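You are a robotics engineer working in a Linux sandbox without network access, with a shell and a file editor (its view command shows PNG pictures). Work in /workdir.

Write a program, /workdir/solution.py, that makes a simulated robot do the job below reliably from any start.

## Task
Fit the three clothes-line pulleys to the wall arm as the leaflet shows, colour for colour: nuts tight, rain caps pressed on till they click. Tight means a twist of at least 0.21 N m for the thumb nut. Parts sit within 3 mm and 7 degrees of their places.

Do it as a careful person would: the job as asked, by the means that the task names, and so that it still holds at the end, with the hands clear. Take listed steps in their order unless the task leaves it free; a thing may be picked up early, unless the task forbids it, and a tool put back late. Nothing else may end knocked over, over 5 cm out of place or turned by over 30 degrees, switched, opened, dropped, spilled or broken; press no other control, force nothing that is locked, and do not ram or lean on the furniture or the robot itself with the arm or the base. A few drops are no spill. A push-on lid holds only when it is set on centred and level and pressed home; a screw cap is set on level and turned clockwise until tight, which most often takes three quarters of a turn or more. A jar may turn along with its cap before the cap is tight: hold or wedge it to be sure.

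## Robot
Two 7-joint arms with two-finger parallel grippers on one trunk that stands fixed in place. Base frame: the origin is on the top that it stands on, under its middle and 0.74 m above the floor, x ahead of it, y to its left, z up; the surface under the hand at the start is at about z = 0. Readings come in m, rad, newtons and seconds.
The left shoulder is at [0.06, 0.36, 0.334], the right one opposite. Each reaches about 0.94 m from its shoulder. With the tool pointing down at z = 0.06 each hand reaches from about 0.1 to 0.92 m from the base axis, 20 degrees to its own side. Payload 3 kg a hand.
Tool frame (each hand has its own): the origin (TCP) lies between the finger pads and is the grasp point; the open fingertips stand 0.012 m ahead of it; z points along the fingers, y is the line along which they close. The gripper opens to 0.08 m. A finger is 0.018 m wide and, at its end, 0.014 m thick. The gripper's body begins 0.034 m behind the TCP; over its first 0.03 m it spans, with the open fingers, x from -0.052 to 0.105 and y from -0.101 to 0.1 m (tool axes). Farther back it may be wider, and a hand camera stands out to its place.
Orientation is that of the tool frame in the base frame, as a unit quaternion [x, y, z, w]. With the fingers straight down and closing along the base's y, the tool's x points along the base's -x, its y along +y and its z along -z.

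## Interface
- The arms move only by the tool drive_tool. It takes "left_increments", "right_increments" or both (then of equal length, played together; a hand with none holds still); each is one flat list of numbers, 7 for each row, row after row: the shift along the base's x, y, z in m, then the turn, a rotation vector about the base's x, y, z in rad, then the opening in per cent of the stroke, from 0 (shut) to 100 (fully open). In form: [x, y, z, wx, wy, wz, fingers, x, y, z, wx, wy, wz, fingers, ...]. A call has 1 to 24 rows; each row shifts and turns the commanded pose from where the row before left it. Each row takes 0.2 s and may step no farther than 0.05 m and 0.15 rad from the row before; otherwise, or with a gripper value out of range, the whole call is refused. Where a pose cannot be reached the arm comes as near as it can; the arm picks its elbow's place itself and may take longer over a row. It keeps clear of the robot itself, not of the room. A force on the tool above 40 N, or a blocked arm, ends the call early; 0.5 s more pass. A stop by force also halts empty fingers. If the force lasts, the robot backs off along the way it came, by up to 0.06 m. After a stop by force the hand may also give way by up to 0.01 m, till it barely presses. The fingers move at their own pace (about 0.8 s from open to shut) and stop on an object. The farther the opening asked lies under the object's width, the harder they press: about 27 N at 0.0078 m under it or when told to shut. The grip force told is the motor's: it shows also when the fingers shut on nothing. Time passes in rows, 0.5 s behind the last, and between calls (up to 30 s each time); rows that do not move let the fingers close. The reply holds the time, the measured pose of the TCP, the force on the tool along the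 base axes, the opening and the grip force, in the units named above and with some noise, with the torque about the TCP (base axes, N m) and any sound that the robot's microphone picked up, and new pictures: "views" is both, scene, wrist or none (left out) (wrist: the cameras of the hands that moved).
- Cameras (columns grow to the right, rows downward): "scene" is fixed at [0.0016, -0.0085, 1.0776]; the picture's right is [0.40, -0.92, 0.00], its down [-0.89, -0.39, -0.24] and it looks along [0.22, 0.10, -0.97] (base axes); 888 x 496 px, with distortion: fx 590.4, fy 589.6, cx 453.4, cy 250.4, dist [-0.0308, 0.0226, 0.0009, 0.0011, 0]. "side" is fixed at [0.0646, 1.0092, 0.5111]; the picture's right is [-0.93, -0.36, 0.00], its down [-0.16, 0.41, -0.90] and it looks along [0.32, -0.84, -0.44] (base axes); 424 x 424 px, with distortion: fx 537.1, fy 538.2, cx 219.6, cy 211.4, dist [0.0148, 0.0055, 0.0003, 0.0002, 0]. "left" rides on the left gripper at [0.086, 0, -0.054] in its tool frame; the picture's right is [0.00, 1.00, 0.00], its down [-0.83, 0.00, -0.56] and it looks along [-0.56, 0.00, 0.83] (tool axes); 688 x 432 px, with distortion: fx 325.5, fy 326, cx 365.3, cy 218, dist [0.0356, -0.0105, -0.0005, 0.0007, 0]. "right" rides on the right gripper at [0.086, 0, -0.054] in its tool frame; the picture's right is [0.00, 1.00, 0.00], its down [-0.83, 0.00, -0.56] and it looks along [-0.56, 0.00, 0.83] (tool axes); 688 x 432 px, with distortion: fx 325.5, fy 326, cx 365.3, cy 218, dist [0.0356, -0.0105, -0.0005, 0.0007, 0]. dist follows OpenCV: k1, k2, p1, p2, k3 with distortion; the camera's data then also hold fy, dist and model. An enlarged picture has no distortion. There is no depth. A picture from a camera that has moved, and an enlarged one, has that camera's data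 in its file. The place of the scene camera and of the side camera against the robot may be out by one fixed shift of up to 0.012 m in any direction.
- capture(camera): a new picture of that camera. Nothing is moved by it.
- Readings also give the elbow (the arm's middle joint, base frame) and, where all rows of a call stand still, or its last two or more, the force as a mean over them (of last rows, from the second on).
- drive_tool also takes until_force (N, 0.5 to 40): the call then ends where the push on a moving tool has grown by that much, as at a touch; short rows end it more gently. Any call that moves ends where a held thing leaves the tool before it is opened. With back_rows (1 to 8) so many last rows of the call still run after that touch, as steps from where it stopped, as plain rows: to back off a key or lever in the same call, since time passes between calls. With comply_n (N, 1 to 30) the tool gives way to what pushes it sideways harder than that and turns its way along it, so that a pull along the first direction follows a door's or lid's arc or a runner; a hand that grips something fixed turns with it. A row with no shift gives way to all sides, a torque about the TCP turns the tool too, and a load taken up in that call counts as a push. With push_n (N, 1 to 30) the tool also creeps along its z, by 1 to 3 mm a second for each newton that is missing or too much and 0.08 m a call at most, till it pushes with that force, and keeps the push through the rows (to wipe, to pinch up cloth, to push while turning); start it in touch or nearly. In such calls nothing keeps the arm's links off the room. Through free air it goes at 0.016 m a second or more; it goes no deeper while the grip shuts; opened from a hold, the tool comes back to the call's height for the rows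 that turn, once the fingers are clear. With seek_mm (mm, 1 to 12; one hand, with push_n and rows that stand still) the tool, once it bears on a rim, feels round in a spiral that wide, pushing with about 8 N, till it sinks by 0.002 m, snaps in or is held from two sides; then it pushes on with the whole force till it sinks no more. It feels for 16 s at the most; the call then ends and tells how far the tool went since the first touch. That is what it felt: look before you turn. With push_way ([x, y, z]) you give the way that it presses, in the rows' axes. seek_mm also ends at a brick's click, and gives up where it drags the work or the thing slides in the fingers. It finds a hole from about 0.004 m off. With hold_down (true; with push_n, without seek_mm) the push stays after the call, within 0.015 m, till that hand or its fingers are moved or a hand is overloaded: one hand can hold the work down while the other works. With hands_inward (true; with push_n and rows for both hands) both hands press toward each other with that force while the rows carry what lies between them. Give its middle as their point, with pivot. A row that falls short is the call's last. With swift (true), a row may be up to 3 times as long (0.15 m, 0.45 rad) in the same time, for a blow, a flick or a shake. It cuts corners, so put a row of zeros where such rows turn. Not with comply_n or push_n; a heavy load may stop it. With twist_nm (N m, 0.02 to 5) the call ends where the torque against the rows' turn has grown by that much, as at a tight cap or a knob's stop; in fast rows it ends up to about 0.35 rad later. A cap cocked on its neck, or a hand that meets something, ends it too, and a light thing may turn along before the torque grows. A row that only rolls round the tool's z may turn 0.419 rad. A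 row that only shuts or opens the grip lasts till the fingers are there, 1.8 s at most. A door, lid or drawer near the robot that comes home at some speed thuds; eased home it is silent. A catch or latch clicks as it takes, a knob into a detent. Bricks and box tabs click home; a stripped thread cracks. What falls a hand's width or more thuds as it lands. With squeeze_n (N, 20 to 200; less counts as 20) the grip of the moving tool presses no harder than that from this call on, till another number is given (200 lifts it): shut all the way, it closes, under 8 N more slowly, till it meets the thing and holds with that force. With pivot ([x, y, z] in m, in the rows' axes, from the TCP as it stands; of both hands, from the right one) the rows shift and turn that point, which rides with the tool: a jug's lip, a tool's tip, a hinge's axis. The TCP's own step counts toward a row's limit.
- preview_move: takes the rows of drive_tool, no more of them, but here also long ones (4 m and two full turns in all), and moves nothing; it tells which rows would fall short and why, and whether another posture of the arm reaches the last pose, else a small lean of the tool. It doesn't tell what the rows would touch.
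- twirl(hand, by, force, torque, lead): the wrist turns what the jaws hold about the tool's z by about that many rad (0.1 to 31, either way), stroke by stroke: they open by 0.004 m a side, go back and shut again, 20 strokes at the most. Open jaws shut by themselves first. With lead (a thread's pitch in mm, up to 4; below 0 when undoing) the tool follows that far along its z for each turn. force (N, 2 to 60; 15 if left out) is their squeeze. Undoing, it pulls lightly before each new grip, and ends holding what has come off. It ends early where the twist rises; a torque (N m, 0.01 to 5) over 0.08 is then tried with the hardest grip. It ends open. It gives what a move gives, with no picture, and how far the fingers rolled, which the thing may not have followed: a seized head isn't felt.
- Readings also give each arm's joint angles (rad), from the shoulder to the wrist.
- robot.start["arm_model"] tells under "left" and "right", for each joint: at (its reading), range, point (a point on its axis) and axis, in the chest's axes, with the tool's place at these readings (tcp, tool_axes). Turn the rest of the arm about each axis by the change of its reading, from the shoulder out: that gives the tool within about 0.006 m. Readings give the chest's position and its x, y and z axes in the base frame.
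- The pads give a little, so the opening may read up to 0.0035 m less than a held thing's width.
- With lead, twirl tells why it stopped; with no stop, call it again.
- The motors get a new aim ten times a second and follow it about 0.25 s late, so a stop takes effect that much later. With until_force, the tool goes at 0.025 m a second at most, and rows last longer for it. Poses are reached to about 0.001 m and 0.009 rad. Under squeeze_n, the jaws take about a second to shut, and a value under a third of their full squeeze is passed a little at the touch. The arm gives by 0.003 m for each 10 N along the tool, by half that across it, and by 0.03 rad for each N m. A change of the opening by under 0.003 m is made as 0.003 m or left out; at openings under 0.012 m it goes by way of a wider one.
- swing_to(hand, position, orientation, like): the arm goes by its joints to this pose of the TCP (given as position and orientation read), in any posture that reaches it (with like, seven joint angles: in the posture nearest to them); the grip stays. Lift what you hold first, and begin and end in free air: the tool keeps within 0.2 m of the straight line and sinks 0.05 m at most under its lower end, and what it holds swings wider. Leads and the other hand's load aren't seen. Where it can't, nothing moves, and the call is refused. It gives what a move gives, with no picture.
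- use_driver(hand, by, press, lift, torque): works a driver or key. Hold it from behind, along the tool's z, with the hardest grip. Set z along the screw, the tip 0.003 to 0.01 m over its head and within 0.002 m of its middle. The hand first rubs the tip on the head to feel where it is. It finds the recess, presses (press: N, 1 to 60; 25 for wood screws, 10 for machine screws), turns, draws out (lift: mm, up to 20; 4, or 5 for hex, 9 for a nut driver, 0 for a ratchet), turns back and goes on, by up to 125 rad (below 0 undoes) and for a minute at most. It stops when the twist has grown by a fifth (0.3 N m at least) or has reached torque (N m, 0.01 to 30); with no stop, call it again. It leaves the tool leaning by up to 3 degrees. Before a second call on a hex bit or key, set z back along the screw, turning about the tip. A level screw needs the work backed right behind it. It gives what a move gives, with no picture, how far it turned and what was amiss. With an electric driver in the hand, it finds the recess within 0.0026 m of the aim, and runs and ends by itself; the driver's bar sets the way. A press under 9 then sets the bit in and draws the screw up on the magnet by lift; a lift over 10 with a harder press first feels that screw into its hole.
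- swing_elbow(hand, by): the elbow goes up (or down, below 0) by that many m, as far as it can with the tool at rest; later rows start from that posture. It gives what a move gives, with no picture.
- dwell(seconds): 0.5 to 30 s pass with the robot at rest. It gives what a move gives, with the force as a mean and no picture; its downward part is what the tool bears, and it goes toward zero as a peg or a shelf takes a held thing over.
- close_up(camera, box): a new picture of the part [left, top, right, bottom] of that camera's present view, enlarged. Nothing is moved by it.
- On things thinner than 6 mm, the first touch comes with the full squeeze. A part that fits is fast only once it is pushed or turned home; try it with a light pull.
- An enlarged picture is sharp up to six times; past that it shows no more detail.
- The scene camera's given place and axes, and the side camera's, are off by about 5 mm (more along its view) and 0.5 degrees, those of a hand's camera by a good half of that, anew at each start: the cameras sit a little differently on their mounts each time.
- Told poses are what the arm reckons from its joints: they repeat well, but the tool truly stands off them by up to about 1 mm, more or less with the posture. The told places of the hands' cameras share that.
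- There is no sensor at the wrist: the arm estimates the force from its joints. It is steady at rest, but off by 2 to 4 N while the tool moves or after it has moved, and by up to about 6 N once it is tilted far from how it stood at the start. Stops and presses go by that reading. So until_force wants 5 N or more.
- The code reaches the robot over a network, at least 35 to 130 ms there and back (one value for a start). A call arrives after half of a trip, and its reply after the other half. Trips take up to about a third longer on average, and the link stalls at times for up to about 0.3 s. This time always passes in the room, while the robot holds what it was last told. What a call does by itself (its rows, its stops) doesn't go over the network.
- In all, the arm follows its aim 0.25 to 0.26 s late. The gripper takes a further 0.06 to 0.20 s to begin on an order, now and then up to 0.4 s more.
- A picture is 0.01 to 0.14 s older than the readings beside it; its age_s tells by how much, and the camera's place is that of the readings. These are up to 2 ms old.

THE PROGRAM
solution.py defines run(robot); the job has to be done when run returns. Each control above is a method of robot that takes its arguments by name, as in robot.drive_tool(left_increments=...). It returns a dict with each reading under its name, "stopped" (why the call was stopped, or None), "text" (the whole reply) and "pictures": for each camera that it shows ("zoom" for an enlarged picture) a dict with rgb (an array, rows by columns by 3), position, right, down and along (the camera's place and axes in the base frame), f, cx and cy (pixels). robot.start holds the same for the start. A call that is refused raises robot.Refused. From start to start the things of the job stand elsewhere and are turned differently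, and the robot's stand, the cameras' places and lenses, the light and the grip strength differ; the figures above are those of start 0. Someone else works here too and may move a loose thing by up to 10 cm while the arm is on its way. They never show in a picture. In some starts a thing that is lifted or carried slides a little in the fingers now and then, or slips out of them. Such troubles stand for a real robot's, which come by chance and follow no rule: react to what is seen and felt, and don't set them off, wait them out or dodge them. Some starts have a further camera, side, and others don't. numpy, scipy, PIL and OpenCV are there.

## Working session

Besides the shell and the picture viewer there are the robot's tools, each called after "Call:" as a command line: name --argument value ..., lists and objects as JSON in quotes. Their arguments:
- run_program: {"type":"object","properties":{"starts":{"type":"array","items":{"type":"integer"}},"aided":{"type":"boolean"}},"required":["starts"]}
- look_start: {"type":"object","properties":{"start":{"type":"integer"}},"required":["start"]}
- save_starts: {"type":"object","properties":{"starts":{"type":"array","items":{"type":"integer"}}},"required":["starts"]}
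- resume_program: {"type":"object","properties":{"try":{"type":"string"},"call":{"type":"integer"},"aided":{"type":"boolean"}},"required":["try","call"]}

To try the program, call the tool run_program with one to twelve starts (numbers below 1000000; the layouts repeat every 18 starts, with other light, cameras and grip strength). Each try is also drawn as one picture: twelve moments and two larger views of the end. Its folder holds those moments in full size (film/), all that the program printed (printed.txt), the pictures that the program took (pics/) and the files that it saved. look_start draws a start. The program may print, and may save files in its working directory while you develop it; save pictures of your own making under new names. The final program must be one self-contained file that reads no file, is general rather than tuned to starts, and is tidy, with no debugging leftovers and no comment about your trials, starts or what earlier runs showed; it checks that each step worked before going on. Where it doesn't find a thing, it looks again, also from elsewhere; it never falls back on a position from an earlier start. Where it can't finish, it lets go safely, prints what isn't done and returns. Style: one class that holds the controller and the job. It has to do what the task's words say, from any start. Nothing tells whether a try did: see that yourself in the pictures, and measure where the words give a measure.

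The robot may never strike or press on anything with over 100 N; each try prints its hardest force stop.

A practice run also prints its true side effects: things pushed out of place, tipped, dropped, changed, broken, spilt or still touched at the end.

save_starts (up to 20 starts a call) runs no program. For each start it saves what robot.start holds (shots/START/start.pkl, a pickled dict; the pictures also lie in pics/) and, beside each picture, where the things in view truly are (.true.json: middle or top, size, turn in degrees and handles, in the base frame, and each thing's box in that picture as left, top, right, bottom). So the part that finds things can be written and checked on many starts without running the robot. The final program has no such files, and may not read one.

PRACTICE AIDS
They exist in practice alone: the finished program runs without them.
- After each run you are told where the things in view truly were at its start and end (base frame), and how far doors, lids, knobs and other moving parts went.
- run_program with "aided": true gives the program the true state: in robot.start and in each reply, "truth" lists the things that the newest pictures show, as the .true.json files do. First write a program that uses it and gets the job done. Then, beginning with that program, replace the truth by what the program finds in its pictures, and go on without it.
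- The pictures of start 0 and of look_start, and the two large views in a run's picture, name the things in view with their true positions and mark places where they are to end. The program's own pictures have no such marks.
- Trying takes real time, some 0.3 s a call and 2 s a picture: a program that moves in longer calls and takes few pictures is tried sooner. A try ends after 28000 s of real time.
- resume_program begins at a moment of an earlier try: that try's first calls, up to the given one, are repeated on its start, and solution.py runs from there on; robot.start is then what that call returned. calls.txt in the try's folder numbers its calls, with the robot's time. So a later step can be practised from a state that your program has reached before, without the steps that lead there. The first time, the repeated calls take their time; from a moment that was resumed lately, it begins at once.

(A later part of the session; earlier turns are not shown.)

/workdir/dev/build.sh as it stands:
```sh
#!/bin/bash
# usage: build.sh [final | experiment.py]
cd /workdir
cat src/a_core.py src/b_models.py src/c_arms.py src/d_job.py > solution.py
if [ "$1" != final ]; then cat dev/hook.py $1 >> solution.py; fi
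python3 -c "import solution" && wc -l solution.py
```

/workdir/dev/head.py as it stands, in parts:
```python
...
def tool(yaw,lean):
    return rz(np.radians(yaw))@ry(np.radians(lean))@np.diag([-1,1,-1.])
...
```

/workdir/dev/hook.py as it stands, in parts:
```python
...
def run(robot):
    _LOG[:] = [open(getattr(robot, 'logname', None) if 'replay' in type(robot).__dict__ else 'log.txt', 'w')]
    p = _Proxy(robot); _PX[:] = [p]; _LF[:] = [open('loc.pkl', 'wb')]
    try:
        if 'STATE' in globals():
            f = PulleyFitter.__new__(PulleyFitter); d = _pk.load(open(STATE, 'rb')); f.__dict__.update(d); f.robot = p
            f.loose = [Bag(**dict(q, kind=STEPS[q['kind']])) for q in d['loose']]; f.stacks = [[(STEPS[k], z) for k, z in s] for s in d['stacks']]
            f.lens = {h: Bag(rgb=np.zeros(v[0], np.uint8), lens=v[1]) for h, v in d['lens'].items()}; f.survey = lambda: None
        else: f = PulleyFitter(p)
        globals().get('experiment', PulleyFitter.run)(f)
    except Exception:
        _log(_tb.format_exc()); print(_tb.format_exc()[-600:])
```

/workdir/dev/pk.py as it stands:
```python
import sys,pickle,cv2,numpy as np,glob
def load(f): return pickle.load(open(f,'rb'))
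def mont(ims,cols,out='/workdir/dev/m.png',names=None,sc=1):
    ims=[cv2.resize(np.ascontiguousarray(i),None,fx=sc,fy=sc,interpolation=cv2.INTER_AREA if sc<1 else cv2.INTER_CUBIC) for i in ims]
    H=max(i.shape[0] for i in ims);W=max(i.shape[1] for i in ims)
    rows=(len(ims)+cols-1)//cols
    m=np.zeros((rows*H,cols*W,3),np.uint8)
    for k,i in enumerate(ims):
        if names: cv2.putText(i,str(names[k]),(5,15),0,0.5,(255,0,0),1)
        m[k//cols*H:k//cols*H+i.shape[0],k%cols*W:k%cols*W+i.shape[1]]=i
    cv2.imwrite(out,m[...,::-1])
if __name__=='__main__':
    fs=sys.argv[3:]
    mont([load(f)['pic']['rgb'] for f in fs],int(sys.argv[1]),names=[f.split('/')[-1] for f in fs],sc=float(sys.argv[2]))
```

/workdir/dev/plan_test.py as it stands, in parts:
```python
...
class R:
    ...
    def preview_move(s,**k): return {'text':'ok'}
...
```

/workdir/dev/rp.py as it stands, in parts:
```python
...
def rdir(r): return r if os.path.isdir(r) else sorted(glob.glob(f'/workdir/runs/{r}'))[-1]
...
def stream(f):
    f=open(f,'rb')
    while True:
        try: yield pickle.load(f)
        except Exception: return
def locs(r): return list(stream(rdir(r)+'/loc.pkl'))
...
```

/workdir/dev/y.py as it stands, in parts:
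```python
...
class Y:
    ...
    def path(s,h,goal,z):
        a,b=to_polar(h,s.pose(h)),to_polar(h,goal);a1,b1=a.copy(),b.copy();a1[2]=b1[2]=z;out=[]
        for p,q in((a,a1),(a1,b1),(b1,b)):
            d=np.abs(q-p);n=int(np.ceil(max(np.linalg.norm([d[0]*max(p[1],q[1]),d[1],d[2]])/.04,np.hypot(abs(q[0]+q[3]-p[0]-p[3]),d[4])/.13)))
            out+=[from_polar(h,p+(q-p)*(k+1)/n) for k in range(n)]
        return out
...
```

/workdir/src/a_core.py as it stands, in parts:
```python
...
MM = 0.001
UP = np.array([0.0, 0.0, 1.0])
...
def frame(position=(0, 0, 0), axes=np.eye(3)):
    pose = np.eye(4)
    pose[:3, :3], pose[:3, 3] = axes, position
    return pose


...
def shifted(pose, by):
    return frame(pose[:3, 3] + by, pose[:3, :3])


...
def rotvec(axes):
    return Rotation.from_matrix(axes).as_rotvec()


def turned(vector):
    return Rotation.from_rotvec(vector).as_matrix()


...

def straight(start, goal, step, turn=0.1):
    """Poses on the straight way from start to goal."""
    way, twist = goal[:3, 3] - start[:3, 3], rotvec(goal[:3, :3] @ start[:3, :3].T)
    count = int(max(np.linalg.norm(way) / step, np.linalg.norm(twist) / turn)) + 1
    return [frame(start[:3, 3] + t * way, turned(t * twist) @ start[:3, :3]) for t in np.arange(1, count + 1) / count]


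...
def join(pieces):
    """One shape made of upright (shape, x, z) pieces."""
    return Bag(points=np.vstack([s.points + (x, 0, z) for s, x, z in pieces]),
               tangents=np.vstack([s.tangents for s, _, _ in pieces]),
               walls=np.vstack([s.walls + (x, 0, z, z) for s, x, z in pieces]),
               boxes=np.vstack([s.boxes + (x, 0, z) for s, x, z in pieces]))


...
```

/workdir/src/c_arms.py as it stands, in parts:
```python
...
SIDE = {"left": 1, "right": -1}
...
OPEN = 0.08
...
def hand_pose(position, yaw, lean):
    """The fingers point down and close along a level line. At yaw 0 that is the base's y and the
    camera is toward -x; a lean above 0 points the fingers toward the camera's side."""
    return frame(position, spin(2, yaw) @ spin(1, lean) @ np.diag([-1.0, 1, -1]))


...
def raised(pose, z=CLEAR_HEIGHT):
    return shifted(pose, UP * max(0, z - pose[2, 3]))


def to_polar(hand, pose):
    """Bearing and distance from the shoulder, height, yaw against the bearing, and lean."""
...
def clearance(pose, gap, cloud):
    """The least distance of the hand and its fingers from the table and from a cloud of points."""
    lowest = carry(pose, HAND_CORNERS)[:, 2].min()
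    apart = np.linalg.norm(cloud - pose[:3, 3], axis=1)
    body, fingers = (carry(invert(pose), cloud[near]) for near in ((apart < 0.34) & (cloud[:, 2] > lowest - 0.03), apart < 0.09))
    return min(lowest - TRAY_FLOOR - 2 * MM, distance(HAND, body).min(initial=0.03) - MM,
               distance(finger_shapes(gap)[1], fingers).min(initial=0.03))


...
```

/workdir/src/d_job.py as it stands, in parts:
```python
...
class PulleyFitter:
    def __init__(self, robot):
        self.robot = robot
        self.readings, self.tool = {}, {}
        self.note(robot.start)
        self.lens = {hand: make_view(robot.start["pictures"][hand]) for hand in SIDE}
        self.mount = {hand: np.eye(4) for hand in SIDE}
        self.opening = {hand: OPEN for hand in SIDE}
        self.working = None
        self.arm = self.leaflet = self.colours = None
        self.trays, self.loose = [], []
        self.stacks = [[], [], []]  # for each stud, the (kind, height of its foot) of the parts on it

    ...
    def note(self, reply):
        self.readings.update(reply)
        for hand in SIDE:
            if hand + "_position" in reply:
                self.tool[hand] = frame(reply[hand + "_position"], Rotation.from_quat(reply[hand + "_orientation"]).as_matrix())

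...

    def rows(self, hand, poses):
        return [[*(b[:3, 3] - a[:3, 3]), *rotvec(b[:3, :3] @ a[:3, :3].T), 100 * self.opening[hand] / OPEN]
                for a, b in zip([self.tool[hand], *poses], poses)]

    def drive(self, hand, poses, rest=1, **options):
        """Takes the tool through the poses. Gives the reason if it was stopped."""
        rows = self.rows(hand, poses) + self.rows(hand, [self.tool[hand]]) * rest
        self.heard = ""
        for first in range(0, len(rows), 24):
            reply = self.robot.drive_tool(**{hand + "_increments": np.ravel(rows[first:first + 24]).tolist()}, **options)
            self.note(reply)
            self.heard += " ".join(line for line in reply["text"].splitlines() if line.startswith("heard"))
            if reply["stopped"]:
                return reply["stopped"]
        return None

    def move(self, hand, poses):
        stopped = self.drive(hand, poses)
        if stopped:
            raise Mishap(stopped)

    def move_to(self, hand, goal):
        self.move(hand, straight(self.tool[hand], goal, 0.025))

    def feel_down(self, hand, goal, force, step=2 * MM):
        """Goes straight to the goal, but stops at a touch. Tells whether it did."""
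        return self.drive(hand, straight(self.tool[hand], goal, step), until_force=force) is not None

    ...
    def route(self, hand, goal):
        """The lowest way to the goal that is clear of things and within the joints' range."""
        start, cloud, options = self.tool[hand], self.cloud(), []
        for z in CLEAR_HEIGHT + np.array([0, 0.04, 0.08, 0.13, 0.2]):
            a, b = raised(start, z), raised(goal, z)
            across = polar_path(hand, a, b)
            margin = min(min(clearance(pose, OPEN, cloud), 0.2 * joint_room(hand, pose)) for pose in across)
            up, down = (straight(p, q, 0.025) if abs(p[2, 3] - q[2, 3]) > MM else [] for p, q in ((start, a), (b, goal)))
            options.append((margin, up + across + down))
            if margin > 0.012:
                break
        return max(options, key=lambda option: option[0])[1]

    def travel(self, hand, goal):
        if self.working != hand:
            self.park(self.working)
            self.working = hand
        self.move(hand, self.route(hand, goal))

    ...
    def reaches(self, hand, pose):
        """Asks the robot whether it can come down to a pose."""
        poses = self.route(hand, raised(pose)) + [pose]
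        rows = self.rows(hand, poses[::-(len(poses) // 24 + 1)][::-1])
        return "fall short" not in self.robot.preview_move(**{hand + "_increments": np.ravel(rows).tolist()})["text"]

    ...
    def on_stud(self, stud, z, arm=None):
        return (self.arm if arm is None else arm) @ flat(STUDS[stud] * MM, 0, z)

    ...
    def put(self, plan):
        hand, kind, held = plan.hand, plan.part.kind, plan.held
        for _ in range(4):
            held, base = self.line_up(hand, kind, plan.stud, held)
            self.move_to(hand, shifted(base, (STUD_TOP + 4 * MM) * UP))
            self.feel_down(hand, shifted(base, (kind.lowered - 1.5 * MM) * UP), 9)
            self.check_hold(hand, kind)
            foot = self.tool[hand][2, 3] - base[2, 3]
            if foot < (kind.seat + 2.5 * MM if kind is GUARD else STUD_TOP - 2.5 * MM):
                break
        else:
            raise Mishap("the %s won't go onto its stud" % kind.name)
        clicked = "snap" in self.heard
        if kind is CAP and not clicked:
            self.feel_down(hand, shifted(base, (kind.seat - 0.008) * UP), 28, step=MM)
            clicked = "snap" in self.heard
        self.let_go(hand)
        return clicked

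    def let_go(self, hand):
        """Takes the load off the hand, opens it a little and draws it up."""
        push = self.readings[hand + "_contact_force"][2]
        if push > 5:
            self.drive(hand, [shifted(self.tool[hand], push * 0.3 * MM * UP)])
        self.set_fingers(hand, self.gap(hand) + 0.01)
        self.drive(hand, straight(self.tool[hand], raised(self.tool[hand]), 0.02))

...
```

```bash
cd /workdir && cut -c1-200 runs/017_start3/log.txt | awk '/> do_step \(line guard/,0' | grep -v "close_up\|capture" | cut -c1-190 | awk 'NR<42 || /thumb nut/ || f{print} /do_step \(thumb/{f=1}' | head -100
```

```text
> do_step (line guard) [479/63]
> choose (line guard, (0, 1, 2)) [479/63]
   #178 t325 l n16 d[ 69.2 401.6 215.3] w1.03 g100  -> [402.4 547.7 330.4] F [-1.5, 0.9, -0.4] Tz 0.28 gap 79.6 0.1  
   #179 preview every row is in reach
< choose plan(right line guard None stud 0 polar [ 34. 450.  34.  59.  -0.])
> pick (plan(right line guard None stud 0 polar [ 34. 450.  34.  59.  -0.])) [484/64]
   #180 t330 r n21 d[  32.1  435.9 -255.6] w2.11 g100  -> [ 434.2 -111.1   74.4] F [1.0, -1.3, 1.3] Tz 0.16 gap 79.6 0.0  
     locate pick [ 434.8 -111.3    3.6    0.     0.     2.3] share 0.68 L69
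   #182 t331 r n2 d[  0.7  -0.3 -14.5] w-0.00 g100  -> [ 435.1 -110.8   59.7] F [1.7, -0.2, 0.4] Tz 0.26 gap 79.6 0.0  
   #183 t334 r n8 d[ -0.3  -0.5 -25.2] w-0.00 g100 {'until_force': 8} -> [ 435.2 -111.9   35. ] F [-0.3, 0.6, 0.7] Tz 0.1 gap 79.6 0.1  
   #184 t335 r n2 d[0. 0. 0.] w0.00 g0 {'squeeze_n': 30} -> [ 435.3 -111.9   35. ] F [-0.3, 0.6, 0.8] Tz 0.09 gap 69.7 25.9  
> put (plan(right line guard None stud 0 polar [ 34. 450.  34.  59.  -0.])) [495/64]
> line_up (right, line guard, 0, [   0.     0.    30.5  127.3 -127.3   -0. ]) [495/64]
   #185 t340 r n19 d[-100.7  357.3   81.8] w-1.60 g0  -> [333.7 245.9 115.9] F [0.0, -0.5, -0.2] Tz 0.05 gap 69.7 26.2  
> measure_held (., right, line guard, [   0.     0.    30.5  127.3 -127.3   -0. ]) [503/64]
     locate measure_held [334.1 246.6  83.9   0.3   0.6 -88.6] share 0.67 L70
     locate measure_held [334.1 246.6  83.9   0.3   0.6 -88.6] share 0.67 L71
< measure_held [  -1.2    0.1   31.7  126.1 -128.1    0.5]
     locate measure_arm [335.3 145.3  -1.1  -0.   -0.  -89.9] share 0.67 L72
< line_up ([  -1.2    0.1   31.7  126.1 -128.1    0.5], [ 333.9  245.4   30.5   -1.2 -179.9    0.6])
   #188 t342 r n2 d[  0.6  -0.7 -12.8] w-0.02 g0  -> [335.3 244.8 103.4] F [-0.7, 0.1, -0.3] Tz 0.29 gap 69.7 25.8  
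   #189 t347 r n24 d[ -1.    0.4 -47.5] w0.00 g0 {'until_force': 9} -> [335.  244.7  55.1] F [0.0, -0.4, 0.4] Tz 0.35 gap 69.7 25.4  
   #190 t350 r n10 d[ -0.4   0.2 -17.8] w0.00 g0 {'until_force': 9} -> [334.9 245.8  40.2] F [-2.5, -0.8, 7.3] Tz 0.13 gap 69.7 25.7  
> let_go (right) [520/65]
   #191 t350 r n2 d[0.  0.  2.2] w0.00 g0  -> [335.  245.5  40.3] F [-1.9, 1.6, 3.8] Tz 0.12 gap 69.7 25.9  
   #192 t352 r n2 d[0. 0. 0.] w0.00 g100  -> [335.  245.   39.3] F [0.0, 0.1, 1.4] Tz 0.11 gap 79.6 0.1  
   #193 t353 r n5 d[ 0.   0.  75.7] w0.00 g100  -> [334.8 245.2 115. ] F [0.5, -0.5, -0.7] Tz 0.02 gap 79.6 0.1  
< put False
> make_fast (line guard, 0, True) [527/65]
> height_on_stud (right, line guard, 0) [527/65]
   #194 t354 r n2 d[0. 0. 0.] w0.00 g100  -> [334.8 245.2 114.8] F [0.5, -0.5, -0.7] Tz 0.01 gap 79.6 0.0  
     locate measure_arm [335.3 145.3  -1.   -0.   -0.  -89.9] share 0.71 L73
     locate height_on_stud [335.3 245.6   8.2   0.1  -0.2 -90.6] share 0.78 L74
< height_on_stud 0.0092
< make_fast True
> choose (line guard, (1, 2)) [529/65]
   #197 preview every row is in reach
< choose plan(right line guard None stud 1 polar [ 42. 369.  34.  51.  -0.])
> pick (plan(right line guard None stud 1 polar [ 42. 369.  34.  51.  -0.])) [531/66]
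   #198 t359 r n17 d[   1.3 -360.8  -40.2] w1.63 g100  -> [ 336.1 -116.2   74.8] F [0.9, -0.2, -0.2] Tz 0.13 gap 79.6 0.1  
     locate pick [ 335.5 -115.7    3.4    0.     0.     2.4] share 0.62 L75
> do_step (thumb nut) [629/70]
> choose (thumb nut, (0, 1, 2)) [629/70]
   #233 preview every row is in reach
< choose plan(right thumb nut None stud 0 polar [ 27. 415.  18.   5.  -0.])
> pick (plan(right thumb nut None stud 0 polar [ 27. 415.  18.   5.  -0.])) [634/72]
   #234 t419 r n12 d[  94.3 -216.7  -56. ] w0.57 g51  -> [ 429.9 -171.6   58.3] F [1.5, -0.2, 1.2] Tz 0.2 gap 40.7 0.0  
     locate pick [ 429.7 -171.1    3.4   -0.     0.   -57.5] share 0.82 L87
   #236 t420 r n2 d[  0.3   0.3 -15.2] w0.01 g51  -> [ 429.9 -170.3   43. ] F [0.4, -0.9, 1.3] Tz 0.28 gap 40.7 0.1  
   #237 t422 r n8 d[ -0.2  -0.8 -25. ] w-0.00 g51 {'until_force': 8} -> [ 430.2 -171.4   18.6] F [-0.8, -1.2, 0.1] Tz 0.27 gap 40.7 0.0  
   #238 t423 r n2 d[0. 0. 0.] w0.00 g0 {'squeeze_n': 30} -> [ 430.2 -171.5   18.6] F [-0.8, -1.2, 0.1] Tz 0.26 gap 29.3 28.2  
> put (plan(right thumb nut None stud 0 polar [ 27. 415.  18.   5.  -0.])) [643/73]
> line_up (right, thumb nut, 0, [   0.     0.    14.   127.3 -127.3   -0. ]) [643/73]
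   #239 t428 r n21 d[-95.7 416.8  81.7] w1.00 g0  -> [334.1 245.3 100.3] F [0.1, -0.3, -0.1] Tz 0.11 gap 29.3 28.5  
> measure_held (., right, thumb nut, [   0.     0.    14.   127.3 -127.3   -0. ]) [650/73]
     locate measure_held [334.3 245.6  85.    0.4   0.1  -0.3] share 0.79 L88
     locate measure_held [327.5 238.5  97.1 -28.2  -2.2  -9.7] share 0.01 L89
< measure_held [  -0.2    0.    15.1 -127.4  127.1   -0.2]
     locate measure_arm [334.9 145.8  -1.2   0.   -0.  -90.5] share 0.62 L90
< line_up ([  -0.2    0.    15.1 -127.4  127.1   -0.2], [ 335.7  245.6   13.9  127.1 -127.4    0.2])
   #242 t430 r n2 d[  1.4   0.3 -13.8] w0.00 g0  -> [335.6 245.8  86.4] F [-0.1, -0.9, -0.6] Tz 0.02 gap 29.3 29.1  
   #243 t434 r n15 d[  0.1  -0.2 -26. ] w0.00 g0 {'until_force': 9} -> [335.4 245.4  62.9] F [-0.4, 0.0, 1.3] Tz 0.34 gap 29.3 28.5 stopped in row 15 (right hand): the force on the tool chan
> let_go (right) [662/74]
   #244 t435 r n2 d[0. 0. 0.] w0.00 g49  -> [335.4 245.4  62.8] F [-0.4, 0.2, 0.9] Tz 0.34 gap 39.2 0.0  
   #245 t436 r n4 d[ 0.   0.  52.2] w0.00 g49  -> [335.1 244.6 115.6] F [0.6, -1.0, 0.3] Tz 0.02 gap 39.2 0.1  
< put False
> make_fast (thumb nut, 0, False) [665/74]
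> height_on_stud (right, thumb nut, 0) [665/74]
   #246 t438 r n2 d[0. 0. 0.] w0.00 g100  -> [335.  245.1 115.2] F [0.1, -0.9, 0.3] Tz 0.04 gap 80.1 0.1  
     locate measure_arm [335.1 145.3  -0.9  -0.   -0.  -89.9] share 0.61 L91
     locate height_on_stud [335.  245.2  47.9  -0.2  -0.1 -90.2] share 0.85 L92
< height_on_stud 0.0487
> screw_down (0, 0.0487) [668/74]
   #249 t444 r n24 d[ 0.1  0.1 -0.1] w2.86 g51  -> [335.1 245.2 115.3] F [0.3, 1.8, 0.0] Tz 0.07 gap 40.9 0.1  
   #250 t445 r n2 d[ 0.  0. -0.] w0.12 g51  -> [335.2 245.4 115.1] F [0.1, 0.2, 0.6] Tz 0.07 gap 40.9 0.1  
   #251 t448 r n15 d[ -0.2  -0.1 -52.4] w0.00 g51 {'until_force': 8} -> [334.8 244.7  63.7] F [0.7, 0.1, 0.2] Tz 0.15 gap 40.9 0.0  
   #252 t450 r n2 d[0. 0. 0.] w0.00 g0 {'squeeze_n': 200} -> [334.9 244.7  63.7] F [1.2, 0.2, 0.3] Tz 0.13 gap 28.6 43.3  
   #253 t455 r n24 d[ 0.1  0.6 -2. ] w-5.20 g0 {'twist_nm': 0.3} -> [335.4 245.8  62.6] F [1.8, 1.5, -0.6] Tz 0.13 gap 28.6 43.6  
   #254 t456 r n2 d[0. 0. 0.] w0.00 g51  -> [335.5 245.7  62.6] F [1.1, 0.3, -0.4] Tz 0.09 gap 41.6 0.1  
   #255 t460 r n16 d[-0.5 -0.4 -0.9] w5.20 g51  -> [335.2 245.7  61.4] F [0.0, -0.1, 0.2] Tz 0.13 gap 41.6 0.0  
   #256 t461 r n2 d[0. 0. 0.] w0.00 g0 {'squeeze_n': 200} -> [334.4 245.4  61.2] F [-0.1, -0.4, 0.4] Tz 0.08 gap 28.6 42.5  
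   #257 t467 r n24 d[ 0.6 -0.1 -0.5] w-5.20 g0 {'twist_nm': 0.3} -> [335.7 245.3  60.3] F [-0.1, 0.6, -2.6] Tz 0.17 gap 28.6 42.5  
   #258 t469 r n2 d[0. 0. 0.] w0.00 g51  -> [335.9 245.5  61.7] F [0.0, 0.0, 0.4] Tz -0.01 gap 41.6 0.1  
   #259 t473 r n16 d[-0.9 -0.2 -1. ] w5.20 g51  -> [335.2 245.1  60.8] F [-0.8, -0.4, -0.1] Tz 0.03 gap 41.6 0.0  
   #260 t474 r n2 d[0. 0. 0.] w0.00 g0 {'squeeze_n': 200} -> [334.5 244.6  60.7] F [-0.9, -2.2, 0.0] Tz 0.08 gap 28.4 43.8  
   #261 t480 r n24 d[ 0.5  0.7 -1.1] w-5.20 g0 {'twist_nm': 0.3} -> [335.7 244.9  59.9] F [0.1, -2.6, 0.6] Tz 0.15 gap 28.4 43.3  
   #262 t481 r n2 d[0. 0. 0.] w0.00 g51  -> [334.6 246.   60.8] F [0.9, 0.4, 0.9] Tz 0.04 gap 41.4 0.1  
   #263 t484 r n16 d[ 0.4 -0.7 -1.2] w5.20 g51  -> [335.  245.1  59.7] F [0.1, 0.8, 0.4] Tz 0.14 gap 41.4 0.0  
   #264 t486 r n2 d[0. 0. 0.] w0.00 g0 {'squeeze_n': 200} -> [335.8 246.1  60.2] F [0.2, 1.6, 1.6] Tz 0.08 gap 28.4 43.3  
   #265 t491 r n24 d[-0.8 -0.8 -1.6] w-5.20 g0 {'twist_nm': 0.3} -> [334.8 245.1  59.1] F [0.3, 1.2, -0.3] Tz 0.11 gap 28.4 42.5  
   #266 t492 r n2 d[0. 0. 0.] w0.00 g51  -> [335.3 244.3  59. ] F [0.6, 1.1, -0.5] Tz 0.2 gap 41.4 0.0  
   #267 t496 r n16 d[-0.3  1.  -0.4] w5.20 g51  -> [334.2 245.3  58.7] F [0.7, 0.3, 0.3] Tz 0.12 gap 41.4 0.1  
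   #268 t498 r n2 d[0. 0. 0.] w0.00 g0 {'squeeze_n': 200} -> [334.7 245.2  58.8] F [2.7, -0.5, 0.2] Tz 0.16 gap 28.4 43.6  
   #269 t503 r n24 d[ 0.3  0.1 -1.3] w-5.20 g0 {'twist_nm': 0.3} -> [334.3 245.6  57.8] F [0.8, -1.2, 0.5] Tz 0.08 gap 28.4 43.4  
   #270 t504 r n2 d[0. 0. 0.] w0.00 g51  -> [334.4 245.5  58.8] F [0.5, -0.5, 0.1] Tz -0.01 gap 41.4 0.1  
   #271 t508 r n16 d[ 0.6 -0.2 -1.3] w5.20 g51  -> [335.7 245.8  57.2] F [0.3, -0.1, -0.1] Tz 0.06 gap 41.4 0.1  
   #272 t509 r n2 d[0. 0. 0.] w0.00 g0 {'squeeze_n': 200} -> [335.3 245.8  56.9] F [-0.7, 0.5, 0.0] Tz 0.14 gap 28.6 42.7  
   #273 t515 r n24 d[-0.3 -0.5 -0.4] w-5.20 g0 {'twist_nm': 0.3} -> [334.2 244.3  55.9] F [0.5, 0.0, -4.7] Tz -0.04 gap 28.6 42.7  
   #274 t518 r n2 d[0. 0. 0.] w0.00 g51  -> [334.5 244.5  53.8] F [0.2, 0.8, 0.4] Tz 0.0 gap 40.7 0.0  
   #275 REFUSED drive_tool row 1 steps farther than a row can; nothing moved
```

```bash
cd /workdir && grep "#27[345] " runs/017_start3/log.txt; python3 - <<'E'
import sys;sys.path.insert(0,'dev')
from rp import *
for n,name,kw,d in stream('runs/017_start3/rec.pkl'):
    if n in(273,274): print(d['text'])
E
ls runs/017_start34/*.pkl runs/017_start3/*.pkl | tr '\n' ' '
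```

```text
   #273 t515 r n24 d[-0.3 -0.5 -0.4] w-5.20 g0 {'twist_nm': 0.3} -> [334.2 244.3  55.9] F [0.5, 0.0, -4.7] Tz -0.04 gap 28.6 42.7  
   #274 t518 r n2 d[0. 0. 0.] w0.00 g51  -> [334.5 244.5  53.8] F [0.2, 0.8, 0.4] Tz 0.0 gap 40.7 0.0  
   #275 REFUSED drive_tool row 1 steps farther than a row can; nothing moved
time: 515.2
left_position: [0.4031, 0.5469, 0.3301]
left_orientation: [-0.244, 0.962, -0.031, -0.122]
left_contact_force: [-2.4, 0.6, 0.7]
left_mean force: [-2.31, 0.61, 0.7]
left_wrist_torque: [-0.28, -0.19, 0.33]
left_finger_gap: 0.0796
left_gripper_force: 0.0
left_joint angles: [-0.276, -0.326, -0.208, 2.377, -0.059, 1.337, 0.054]
left_elbow: [0.0309, 0.37, 0.659]
right_position: [0.3342, 0.2443, 0.0559]
right_orientation: [0.321, 0.947, 0.002, -0.001]
right_contact_force: [0.5, 0.0, -4.7]
right_mean force: [0.98, 0.92, -1.29]
right_wrist_torque: [0.1, 0.07, -0.04]
right_finger_gap: 0.0286
right_gripper_force: 42.7
right_joint angles: [1.237, 0.737, -0.099, 1.742, 0.113, 0.665, 1.728]
right_elbow: [0.1572, -0.1049, 0.5131]
right joints allow a turn about the tool's z of: [0.698, -5.934]
chest position: [-0.0, -0.0, 0.3341]
chest axes: [[1.0, 0.0, -0.0001], [0.0, 1.0, -0.0001], [0.0001, 0.0001, 1.0]]
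time: 517.5
left_position: [0.403, 0.5469, 0.3302]
left_orientation: [-0.244, 0.962, -0.031, -0.122]
left_contact_force: [-2.3, 0.6, 0.7]
left_mean force: [-2.32, 0.61, 0.71]
left_wrist_torque: [-0.28, -0.19, 0.33]
left_finger_gap: 0.0796
left_gripper_force: 0.1
left_joint angles: [-0.276, -0.326, -0.208, 2.379, -0.059, 1.337, 0.054]
left_elbow: [0.0309, 0.37, 0.659]
right_position: [0.3345, 0.2445, 0.0538]
right_orientation: [0.321, 0.947, 0.002, -0.001]
right_contact_force: [0.2, 0.8, 0.4]
right_mean force: [0.34, -0.36, -0.18]
right_wrist_torque: [-0.06, -0.06, 0.0]
right_finger_gap: 0.0407
right_gripper_force: 0.0
right_joint angles: [1.236, 0.742, -0.099, 1.74, 0.113, 0.661, 1.728]
right_elbow: [0.158, -0.1039, 0.5119]
right joints allow a turn about the tool's z of: [0.698, -5.934]
chest position: [-0.0, -0.0, 0.3341]
chest axes: [[1.0, 0.0, 0.0], [0.0, 1.0, 0.0], [0.0, 0.0, 1.0]]
runs/017_start3/loc.pkl runs/017_start3/rec.pkl runs/017_start3/state_101.pkl runs/017_start3/state_104.pkl runs/017_start3/state_117.pkl runs/017_start3/state_127.pkl runs/017_start3/state_140.pkl runs/017_start3/state_152.pkl runs/017_start3/state_167.pkl runs/017_start3/state_177.pkl runs/017_start3/state_193.pkl runs/017_start3/state_196.pkl runs/017_start3/state_211.pkl runs/017_start3/state_214.pkl runs/017_start3/state_229.pkl runs/017_start3/state_232.pkl runs/017_start3/state_245.pkl runs/017_start3/state_30.pkl runs/017_start3/state_46.pkl runs/017_start3/state_49.pkl runs/017_start3/state_64.pkl runs/017_start3/state_67.pkl runs/017_start3/state_86.pkl runs/017_start34/loc.pkl runs/017_start34/rec.pkl runs/017_start34/state_106.pkl runs/017_start34/state_120.pkl runs/017_start34/state_123.pkl runs/017_start34/state_136.pkl runs/017_start34/state_30.pkl runs/017_start34/state_45.pkl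 runs/017_start34/state_48.pkl runs/017_start34/state_63.pkl runs/017_start34/state_66.pkl runs/017_start34/state_80.pkl runs/017_start34/state_83.pkl runs/017_start34/state_96.pkl 
```

```bash
cd /workdir && cat > dev/aim.py <<'E'
import sys;sys.path.insert(0,'/workdir/dev')
from rp import *
def T(d,h): return frame(d[h+'_position'],Rotation.from_quat(d[h+'_orientation']).as_matrix())
aim={};rows=[]
for n,name,kw,d in stream(rdir(sys.argv[1])+'/rec.pkl'):
    if name=='start': aim={h:T(d,h) for h in SIDE}
    if name!='drive_tool': continue
    h='left' if 'left_increments' in kw else 'right';inc=np.reshape(kw[h+'_increments'],(-1,7))
    for r in inc: aim[h]=frame(aim[h][:3,3]+r[:3],turned(r[3:6])@aim[h][:3,:3])
    m=T(d,h);e=np.r_[(m[:3,3]-aim[h][:3,3])*1000,np.degrees(rotvec(m[:3,:3]@aim[h][:3,:3].T))]
    if int(sys.argv[2])<=n<=int(sys.argv[3]): print(n,h[0],len(inc),e.round(1),'STOP' if d['stopped'] else '',d[h+'_contact_force'])
    if d['stopped']: aim[h]=m
E
python3 dev/aim.py 017_start3 1 70;python3 dev/aim.py 017_start3 178 200; python3 dev/aim.py 017_start3 243 275
```

```text
1 l 5 [-0.4 -0.3  0.   0.   0.   0. ]  [-1.8, -1.3, -0.9]
2 r 3 [-0.3  0.3  0.2  0.   0.   0. ]  [0.7, 0.3, 1.2]
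3 r 9 [-0.1  0.1 -0.  -0.  -0.1 -0.1]  [-0.9, -0.2, -1.8]
4 l 10 [-0.3  0.2 -0.3 -0.  -0.2  0. ]  [-0.9, -0.3, -1.2]
6 l 8 [-0.3 -0.2  0.3 -0.   0.  -0. ]  [-1.6, 0.6, -0.3]
9 l 8 [-0.4  0.4  0.3  0.1  0.1 -0.2]  [-0.8, 1.6, -1.6]
14 l 9 [-0.4  0.6  0.6 -0.  -0.1  0.2]  [-1.4, -1.0, -0.7]
16 l 6 [ 0.4  0.7  1.   0.1  0.1 -0.1]  [-0.4, -0.4, -1.7]
19 l 7 [-0.1  0.7  1.1 -0.2  0.1 -0. ]  [-1.7, 0.1, -0.5]
20 r 24 [ 0.2  0.1 -0.3 -0.   0.  -0.2]  [-0.1, -1.0, -0.5]
21 r 5 [-0.6  0.5 -0.1 -0.2 -0.2 -0. ]  [-1.3, -2.1, -1.3]
26 r 13 [-0.2 -0.5  0.5  0.1 -0.1  0. ]  [-0.6, -1.2, -1.2]
28 r 2 [-0.3 -0.1 -0.1 -0.2  0.   0.1]  [-1.7, -2.8, -0.8]
31 r 13 [-0.1  0.   0.1  0.  -0.1 -0.2]  [0.7, 0.3, -0.6]
33 l 11 [-0.  -0.6  1.  -0.1  0.2  0.1]  [-2.3, -0.7, -1.2]
35 l 2 [ 0.5  0.   0.8 -0.   0.3  0.2]  [-0.8, 0.3, -0.5]
36 l 8 [ 0.6 -0.1  0.9  0.   0.3  0.4]  [-1.9, 0.0, 0.8]
37 l 2 [ 0.3 -0.3  0.9 -0.   0.3 -0.2]  [-1.1, -0.4, 0.4]
38 l 13 [-0.1  0.8  1.4 -0.1  0.2  0.1]  [-2.1, 0.2, 0.9]
41 l 2 [ 0.1  0.3  1.   0.1 -0.1  0.2]  [-2.7, 1.4, -0.8]
42 l 24 [ 0.7  0.3  1.1  0.  -0.   0.2]  [-1.2, 0.7, 1.3]
43 l 7 [ 0.7  0.2  2.8 -0.  -0.2  0.2]  [-3.2, 1.5, 5.1]
44 l 2 [ 0.7  0.1  1.3 -0.  -0.2  0.2]  [-2.2, 0.5, 1.1]
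45 l 2 [ 0.8  0.   1.2  0.5 -0.   0.2]  [-1.6, 0.6, 0.6]
46 l 5 [ 0.4 -0.3  1.3  0.2  0.3  0.1]  [-1.7, -0.3, -1.6]
47 l 2 [ 0.5 -0.3  1.1  0.2  0.3  0.1]  [-1.7, -0.3, -1.6]
51 l 17 [ 0.4 -0.2  1.1 -0.1  0.4  0.1]  [-1.4, 0.1, -0.7]
53 l 2 [ 0.7  0.3  1.1  0.   0.5 -0.1]  [0.4, -0.1, 0.2]
54 l 8 [ 0.8 -0.2  1.3 -0.2  0.  -0.2]  [-0.8, 0.3, -0.6]
55 l 2 [ 0.8 -0.2  1.3 -0.2  0.  -0.2]  [-0.7, 0.4, -0.5]
56 l 22 [ 0.  -0.5  1.7  0.1 -0.2  0.1]  [-1.1, -0.8, -0.6]
59 l 2 [ 0.1 -0.6  1.2  0.2 -0.1  0.1]  [-1.5, -0.3, -0.6]
60 l 24 [ 0.4 -0.8  1.2  0.3 -0.   0.1]  [-1.8, -0.5, 0.3]
61 l 7 [ 0.5 -0.7  2.4  0.3 -0.   0.2]  [-3.2, 1.0, 7.0]
62 l 2 [ 0.6 -0.4  1.2  0.3 -0.   0.2]  [-1.5, -0.3, -0.2]
63 l 2 [ 0.6 -0.4  1.1  0.3 -0.   0.2]  [-1.5, -0.3, 0.1]
64 l 5 [ 0.7 -0.7  1.7  0.3 -0.   0.2]  [-0.9, 0.8, -0.3]
65 l 2 [ 0.7 -0.8  1.6  0.3 -0.   0.2]  [-0.9, 0.8, -0.4]
68 l 10 [ 0.9 -0.9  1.8 -0.   0.4  0.3]  [-0.3, -0.6, -1.1]
178 l 16 [-1.1  1.   0.1 -0.2  0.1 -0.1]  [-1.5, 0.9, -0.4]
180 r 21 [-0.2 -0.  -0.6 -0.  -0.3  0.2]  [1.0, -1.3, 1.3]
182 r 2 [ 0.1  0.6 -0.8  0.  -0.3  0.4]  [1.7, -0.2, 0.4]
183 r 8 [ 0.5 -0.  -0.3 -0.2 -0.4  0.2]  [-0.3, 0.6, 0.7]
184 r 2 [ 0.6 -0.  -0.3 -0.1 -0.3  0.2]  [-0.3, 0.6, 0.8]
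185 r 19 [-0.2  0.5 -1.2 -0.1  0.2  0.5]  [0.0, -0.5, -0.2]
188 r 2 [ 0.8  0.1 -0.9  0.1  0.2  0.1]  [-0.7, 0.1, -0.3]
189 r 24 [ 1.5 -0.4 -1.7 -0.5  0.3 -0. ]  [0.0, -0.4, 0.4]
190 r 10 [ 1.8  0.5  1.3 -0.2  0.3 -0. ]  [-2.5, -0.8, 7.3]
191 r 2 [ 1.9  0.2 -0.8 -0.3  0.4 -0. ]  [-1.9, 1.6, 3.8]
192 r 2 [ 1.9 -0.3 -1.8 -0.3  0.4 -0. ]  [0.0, 0.1, 1.4]
193 r 5 [ 1.7 -0.1 -1.8 -0.3  0.4 -0. ]  [0.5, -0.5, -0.7]
194 r 2 [ 1.7 -0.1 -2.  -0.3  0.4 -0. ]  [0.5, -0.5, -0.7]
198 r 17 [ 1.7 -0.7 -1.8 -0.2 -0.5  0.3]  [0.9, -0.2, -0.2]
200 r 2 [ 1.8 -0.5 -1.9 -0.1 -0.4  0.1]  [-1.5, -0.7, 0.9]
243 r 15 [ 2.  -0.2 -1.7 -0.1 -0.4  0.2] STOP [-0.4, 0.0, 1.3]
244 r 2 [ 0.   0.  -0.1  0.   0.   0. ]  [-0.4, 0.2, 0.9]
245 r 4 [-0.3 -0.8  0.5  0.   0.   0. ]  [0.6, -1.0, 0.3]
246 r 2 [-0.4 -0.3  0.1  0.   0.   0. ]  [0.1, -0.9, 0.3]
249 r 24 [-0.4 -0.3  0.3  0.3  0.   0.3]  [0.3, 1.8, 0.0]
250 r 2 [-0.3 -0.1  0.1 -0.1 -0.2 -0. ]  [0.1, 0.2, 0.6]
251 r 15 [-0.6 -0.7  1.1  0.1 -0.  -0.1]  [0.7, 0.1, 0.2]
252 r 2 [-0.5 -0.7  1.1  0.1 -0.  -0.1]  [1.2, 0.2, 0.3]
253 r 24 [-0.1 -0.1  2.  -0.3 -0.1 -0. ]  [1.8, 1.5, -0.6]
254 r 2 [-0.  -0.2  2.   0.1  0.2 -0. ]  [1.1, 0.3, -0.4]
255 r 16 [ 0.1  0.2  1.7  0.2 -0.1  0. ]  [0.0, -0.1, 0.2]
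256 r 2 [-0.7 -0.1  1.5  0.2 -0.1 -0.1]  [-0.1, -0.4, 0.4]
257 r 24 [ 0.  -0.1  1.1  0.1 -0.   0. ]  [-0.1, 0.6, -2.6]
258 r 2 [ 0.2  0.1  2.5  0.1 -0.   0. ]  [0.0, 0.0, 0.4]
259 r 16 [ 0.4 -0.   2.7 -0.2  0.2  0.1]  [-0.8, -0.4, -0.1]
260 r 2 [-0.3 -0.5  2.6 -0.3  0.1  0.1]  [-0.9, -2.2, 0.0]
261 r 24 [ 0.3 -0.9  2.9 -0.3 -0.  -0.1]  [0.1, -2.6, 0.6]
262 r 2 [-0.8  0.2  3.8 -0.1 -0.1 -0. ]  [0.9, 0.4, 0.9]
263 r 16 [-0.8  0.1  3.8 -0.1 -0.2 -0. ]  [0.1, 0.8, 0.4]
264 r 2 [-0.   1.1  4.3  0.1 -0.2 -0. ]  [0.2, 1.6, 1.6]
265 r 24 [-0.3  0.9  4.9 -0.2 -0.   0.1]  [0.3, 1.2, -0.3]
266 r 2 [ 0.2  0.1  4.8 -0.2 -0.   0.1]  [0.6, 1.1, -0.5]
267 r 16 [-0.6  0.1  4.9 -0.1  0.1  0.1]  [0.7, 0.3, 0.3]
268 r 2 [-0.1  0.   5.  -0.1 -0.1  0.2]  [2.7, -0.5, 0.2]
269 r 24 [-0.8  0.4  5.2  0.1  0.   0.3]  [0.8, -1.2, 0.5]
270 r 2 [-0.7  0.3  6.2  0.1  0.   0.3]  [0.5, -0.5, 0.1]
271 r 16 [-0.1  0.8  5.9 -0.1 -0.1  0.1]  [0.3, -0.1, -0.1]
272 r 2 [-0.5  0.8  5.6 -0.1  0.2  0.5]  [-0.7, 0.5, 0.0]
273 r 24 [-1.3 -0.2  5.   0.  -0.   0.6]  [0.5, 0.0, -4.7]
274 r 2 [-1.   0.   2.9  0.  -0.   0.6]  [0.2, 0.8, 0.4]
```

```bash
cd /workdir && cat > dev/aim.py <<'E'
import sys;sys.path.insert(0,'/workdir/dev')
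from rp import *
def T(d,h): return frame(d[h+'_position'],Rotation.from_quat(d[h+'_orientation']).as_matrix())
R=list(stream(rdir(sys.argv[1])+'/rec.pkl'))
for dp,dr in ((9,9),(4,9),(4,4),(4,3)):
  aim={};E=[]
  for n,name,kw,d in R:
    if name=='start': aim={h:T(d,h) for h in SIDE}
    if name!='drive_tool': continue
    h='left' if 'left_increments' in kw else 'right';inc=np.reshape(kw[h+'_increments'],(-1,7))
    for r in inc: aim[h]=frame(aim[h][:3,3]+r[:3].round(dp),turned(r[3:6].round(dr))@aim[h][:3,:3])
    m=T(d,h);e=np.r_[(m[:3,3]-aim[h][:3,3])*1000,np.degrees(rotvec(m[:3,:3]@aim[h][:3,:3].T))]
    if (dp,dr)==(4,4) and int(sys.argv[2])<=n<=int(sys.argv[3]): print(n,h[0],len(inc),e.round(1),'STOP' if d['stopped'] else '',d[h+'_contact_force'])
    if d['stopped']: aim[h]=m
    elif 'until_force' not in kw and 'twist_nm' not in kw: E.append(e)
  print(dp,dr,np.sqrt((np.array(E)**2).mean(0)))
E
python3 dev/aim.py 017_start3 243 275; python3 dev/aim.py 017_start34 0 0
```

```text
9 9 [1.04 0.54 2.31 0.2  0.22 0.23]
4 9 [0.42 0.36 0.61 0.2  0.22 0.23]
243 r 15 [ 0.  -0.1  3.2 -0.2 -0.4  0.3] STOP [-0.4, 0.0, 1.3]
244 r 2 [ 0.   0.  -0.1  0.   0.   0. ]  [-0.4, 0.2, 0.9]
245 r 4 [-0.3 -0.8  0.5  0.   0.   0. ]  [0.6, -1.0, 0.3]
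246 r 2 [-0.4 -0.3  0.1  0.   0.   0. ]  [0.1, -0.9, 0.3]
249 r 24 [-0.3 -0.2  0.2  0.3  0.   0.2]  [0.3, 1.8, 0.0]
250 r 2 [-0.2  0.   0.  -0.1 -0.1 -0.1]  [0.1, 0.2, 0.6]
251 r 15 [-0.6 -0.7  0.4  0.1 -0.  -0.1]  [0.7, 0.1, 0.2]
252 r 2 [-0.5 -0.7  0.4  0.1 -0.  -0.1]  [1.2, 0.2, 0.3]
253 r 24 [-0.1 -0.2  0.3 -0.2 -0.1 -0. ]  [1.8, 1.5, -0.6]
254 r 2 [ 0.  -0.3  0.3  0.1  0.2 -0. ]  [1.1, 0.3, -0.4]
255 r 16 [ 0.2  0.1 -0.   0.2 -0.2  0.1]  [0.0, -0.1, 0.2]
256 r 2 [-0.6 -0.2 -0.2  0.2 -0.2 -0. ]  [-0.1, -0.4, 0.4]
257 r 24 [ 0.1 -0.2 -1.5  0.1 -0.   0.1]  [-0.1, 0.6, -2.6]
258 r 2 [ 0.3  0.  -0.1  0.1 -0.   0.1]  [0.0, 0.0, 0.4]
259 r 16 [ 0.5 -0.2 -0.  -0.2  0.2  0.2]  [-0.8, -0.4, -0.1]
260 r 2 [-0.2 -0.7 -0.1 -0.3  0.1  0.2]  [-0.9, -2.2, 0.0]
261 r 24 [ 0.5 -1.1 -0.8 -0.3 -0.  -0. ]  [0.1, -2.6, 0.6]
262 r 2 [-0.6  0.   0.1 -0.1 -0.1  0.1]  [0.9, 0.4, 0.9]
263 r 16 [-0.6 -0.2  0.2 -0.1 -0.2  0. ]  [0.1, 0.8, 0.4]
264 r 2 [ 0.2  0.8  0.7  0.1 -0.2  0. ]  [0.2, 1.6, 1.6]
265 r 24 [ 0.   0.6  0.2 -0.2 -0.   0.2]  [0.3, 1.2, -0.3]
266 r 2 [ 0.5 -0.2  0.1 -0.2 -0.   0.2]  [0.6, 1.1, -0.5]
267 r 16 [-0.3 -0.2  0.2 -0.1  0.   0.2]  [0.7, 0.3, 0.3]
268 r 2 [ 0.2 -0.3  0.3 -0.1 -0.1  0.3]  [2.7, -0.5, 0.2]
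269 r 24 [-0.5  0.  -0.4  0.1  0.   0.5]  [0.8, -1.2, 0.5]
270 r 2 [-0.4 -0.1  0.6  0.1  0.   0.5]  [0.5, -0.5, 0.1]
271 r 16 [ 0.3  0.4  0.3 -0.1 -0.1  0.3]  [0.3, -0.1, -0.1]
272 r 2 [-0.1  0.4 -0.  -0.1  0.2  0.6]  [-0.7, 0.5, 0.0]
273 r 24 [-0.9 -0.6 -1.6  0.  -0.   0.8]  [0.5, 0.0, -4.7]
274 r 2 [-0.6 -0.4 -3.7  0.  -0.   0.8]  [0.2, 0.8, 0.4]
4 4 [0.42 0.36 0.61 0.2  0.23 0.26]
4 3 [0.42 0.36 0.61 0.39 0.41 1.01]
9 9 [0.57 0.61 0.51 0.12 0.13 0.2 ]
4 9 [0.39 0.45 0.34 0.12 0.13 0.2 ]
4 4 [0.39 0.45 0.34 0.12 0.13 0.22]
4 3 [0.39 0.45 0.34 0.19 0.22 0.27]
```

```bash
cd /workdir && python3 - <<'E'
p='src/d_job.py';s=open(p).read()
a=s.index("    def rows(self");b=s.index("    def move(self")
s=s[:a]+'''    def rows(self, hand, poses):
        """Increments, in the robot's four decimals, that lead through the poses, and where they end."""
        aim, rows = self.aim[hand], []
        for pose in poses:
            step = np.round([*(pose[:3, 3] - aim[:3, 3]), *rotvec(pose[:3, :3] @ aim[:3, :3].T)], 4)
            aim = frame(aim[:3, 3] + step[:3], turned(step[3:]) @ aim[:3, :3])
            rows += [*step.tolist(), 100 * self.opening[hand] / OPEN]
        return {hand + "_increments": rows}, aim

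    def drive(self, hand, poses, rest=1, **options):
        """Takes the tool through the poses. Gives the reason if it was stopped."""
        poses = poses + (poses[-1:] or [self.aim[hand]]) * rest
        self.clicked = False
        for first in range(0, len(poses), 24):
            rows, aim = self.rows(hand, poses[first:first + 24])
            reply = self.robot.drive_tool(**rows, **options)
            self.note(reply)
            self.clicked |= "snap" in reply["text"]
            give = 2 * MM + 0.4 * MM * np.linalg.norm(self.force(hand))
            astray = apart(aim, self.tool[hand], give, 0.04)
            self.aim[hand] = self.tool[hand] if reply["stopped"] or astray else aim
            if reply["stopped"] or (astray and first + 24 < len(poses)):
                return reply["stopped"] or "the %s arm fell short" % hand
        return None

'''+s[b:]
s=s.replace('''    def rows(self''','''    def force(self, hand):
        return np.array(self.readings[hand + "_contact_force"])

    def rows(self''')
s=s.replace("        self.note(robot.start)\n","        self.note(robot.start)\n        self.aim = dict(self.tool)\n")
s=s.replace("straight(self.tool[hand], goal","straight(self.aim[hand], goal").replace("straight(self.tool[hand], raised(self.tool[hand]), 0.02)","straight(self.aim[hand], raised(self.aim[hand]), 0.02)")
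s=s.replace("start, cloud, options = self.tool[hand]","start, cloud, options = self.aim[hand]")
s=s.replace('''        rows = self.rows(hand, poses[::-(len(poses) // 24 + 1)][::-1])
        return "fall short" not in self.robot.preview_move(**{hand + "_increments": np.ravel(rows).tolist()})["text"]''','''        rows, _ = self.rows(hand, poses[::-(len(poses) // 24 + 1)][::-1])
        return "fall short" not in self.robot.preview_move(**rows)["text"]''')
s=s.replace('"snap" in self.heard','self.clicked')
s=s.replace("shifted(self.tool[hand], push * 0.3 * MM * UP)","shifted(self.aim[hand], push * 0.3 * MM * UP)")
open(p,'w').write(s)
p='src/a_core.py';s=open(p).read()
s=s.replace('''def straight(''','''def apart(a, b, length, angle):
    """Whether two poses differ by more than a length or an angle."""
    return np.linalg.norm(a[:3, 3] - b[:3, 3]) > length or np.linalg.norm(rotvec(a[:3, :3] @ b[:3, :3].T)) > angle


def straight(''')
open(p,'w').write(s)
p='src/c_arms.py';s=open(p).read()
s=s.replace("apart = np.linalg.norm(cloud - pose[:3, 3], axis=1)","away = np.linalg.norm(cloud - pose[:3, 3], axis=1)").replace("(apart < 0.34)","(away < 0.34)").replace("apart < 0.09","away < 0.09")
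open(p,'w').write(s)
p='dev/hook.py';s=open(p).read()
s=s.replace("f.survey = lambda: None","f.survey = lambda: None; f.aim = d.get('aim', dict(f.tool))")
open(p,'w').write(s)
E
mkdir -p dev/x; cat > dev/x/press1.py <<'E'
STATE='/workdir/runs/017_start34/state_136.pkl'
def experiment(f):
    h='left';top=f.on_stud(1,.036)[:3,3]
    home=hand_pose(top+UP*.012,to_polar(h,f.tool[h])[[0,3]].sum(),0)
    f.opening[h]=.024;f.travel(h,raised(home))
    f.feel_down(h,shifted(home,-2*MM*UP),6,step=4*MM)
    o=[]
    for i in range(26):
        s=f.drive(h,[shifted(f.aim[h],-MM*UP)],rest=2)
        o.append('%.1f:%.0f'%(f.tool[h][2,3]*1000,f.force(h)[2]))
        if s: break
    print(' '.join(o))
    f.drive(h,straight(f.aim[h],raised(f.aim[h]),.02))
E
dev/build.sh dev/x/press1.py; python3 - <<'E'
import sys;sys.path.insert(0,'/workdir/dev')
from rp import *
print([t for t in locs('017_start3')[-1]['truth'] if 'nut' in t['name']])
E
```

```text
1238 solution.py
[{'name': 'thumb nut', 'centre': [0.246, -0.179, 0.011], 'size': [0.03, 0.03, 0.014], 'yaw': -88.0, 'tilt': 0, 'foot_top_z': [0.004, 0.018]}, {'name': 'thumb nut', 'centre': [0.338, -0.175, 0.011], 'size': [0.03, 0.03, 0.014], 'yaw': -88.0, 'tilt': 0, 'foot_top_z': [0.004, 0.018]}, {'name': 'thumb nut', 'centre': [0.335, 0.245, 0.055], 'size': [0.03, 0.03, 0.014], 'yaw': -30.0, 'tilt': 0, 'foot_top_z': [0.048, 0.062]}]
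```

Call:
resume_program --try "017_start34" --call 136 --aided true

```text
start 34: the program ran to its end; ended at 277 s after 29 calls; force stops 0; side effects: none; picture: runs/018_start34/film.png
truly, at the start (base frame, m): wall arm middle [0.335, 0.17, 0.034], turned -90.0 degrees; axle bush middle [0.253, 0.42, 0.016], turned -88.0 degrees; green pulley middle [0.435, 0.512, 0.013], turned -88.0 degrees; line guard middle [0.233, -0.082, 0.02], turned 3.0 degrees; axle bush middle [0.345, 0.423, 0.016], turned -88.0 degrees; red pulley middle [0.251, 0.507, 0.013], turned -88.0 degrees; line guard middle [0.333, -0.077, 0.02], turned 3.0 degrees; axle bush middle [0.437, 0.425, 0.016], turned -88.0 degrees; blue pulley middle [0.343, 0.51, 0.013], turned -88.0 degrees; line guard middle [0.432, -0.073, 0.02], turned 3.0 degrees; thumb nut middle [0.244, -0.141, 0.011], turned -87.0 degrees; rain cap middle [0.246, -0.195, 0.013], turned -87.0 degrees; thumb nut middle [0.335, -0.137, 0.011], turned -87.0 degrees; rain cap middle [0.338, -0.191, 0.013], turned -87.0 degrees; thumb nut middle [0.427, -0.133, 0.011], turned -87.0 degrees; rain cap middle [0.43, -0.187, 0.013], turned -87.0 degrees
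truly, at the end (base frame, m): wall arm middle [0.335, 0.17, 0.034], turned -90.0 degrees; axle bush middle [0.335, 0.046, 0.026], turned -179.0 degrees; green pulley middle [0.335, 0.245, 0.027], turned -164.0 degrees; line guard middle [0.233, -0.082, 0.02], turned 3.0 degrees; red pulley middle [0.336, 0.145, 0.027], turned -134.0 degrees; line guard middle [0.333, -0.077, 0.02], turned 3.0 degrees; axle bush middle [0.335, 0.245, 0.026], turned -133.0 degrees; blue pulley middle [0.335, 0.045, 0.027], turned 167.0 degrees; line guard middle [0.432, -0.073, 0.02], turned 3.0 degrees; thumb nut middle [0.244, -0.141, 0.011], turned -87.0 degrees; rain cap middle [0.246, -0.195, 0.013], turned -87.0 degrees; thumb nut middle [0.335, -0.137, 0.011], turned -87.0 degrees; rain cap middle [0.338, -0.191, 0.013], turned -87.0 degrees; thumb nut middle [0.427, -0.133, 0.011], turned -87.0 degrees; rain cap middle [0.43, -0.187, 0.013], turned -87.0 degrees; pulley leaflet middle [0.609, 0.204, 0.133], turned -89.0 degrees
62.8:-2 62.7:2 62.7:5 62.6:8 62.5:12 62.5:12 62.4:15 62.3:19 62.0:22 61.5:24 60.6:26 60.4:29 60.3:28 59.3:30 58.1:30 57.2:30 56.0:30 55.2:29 54.1:29 53.5:29 52.6:30 51.9:30 50.2:30 49.9:29 48.9:30 48.5:34
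```

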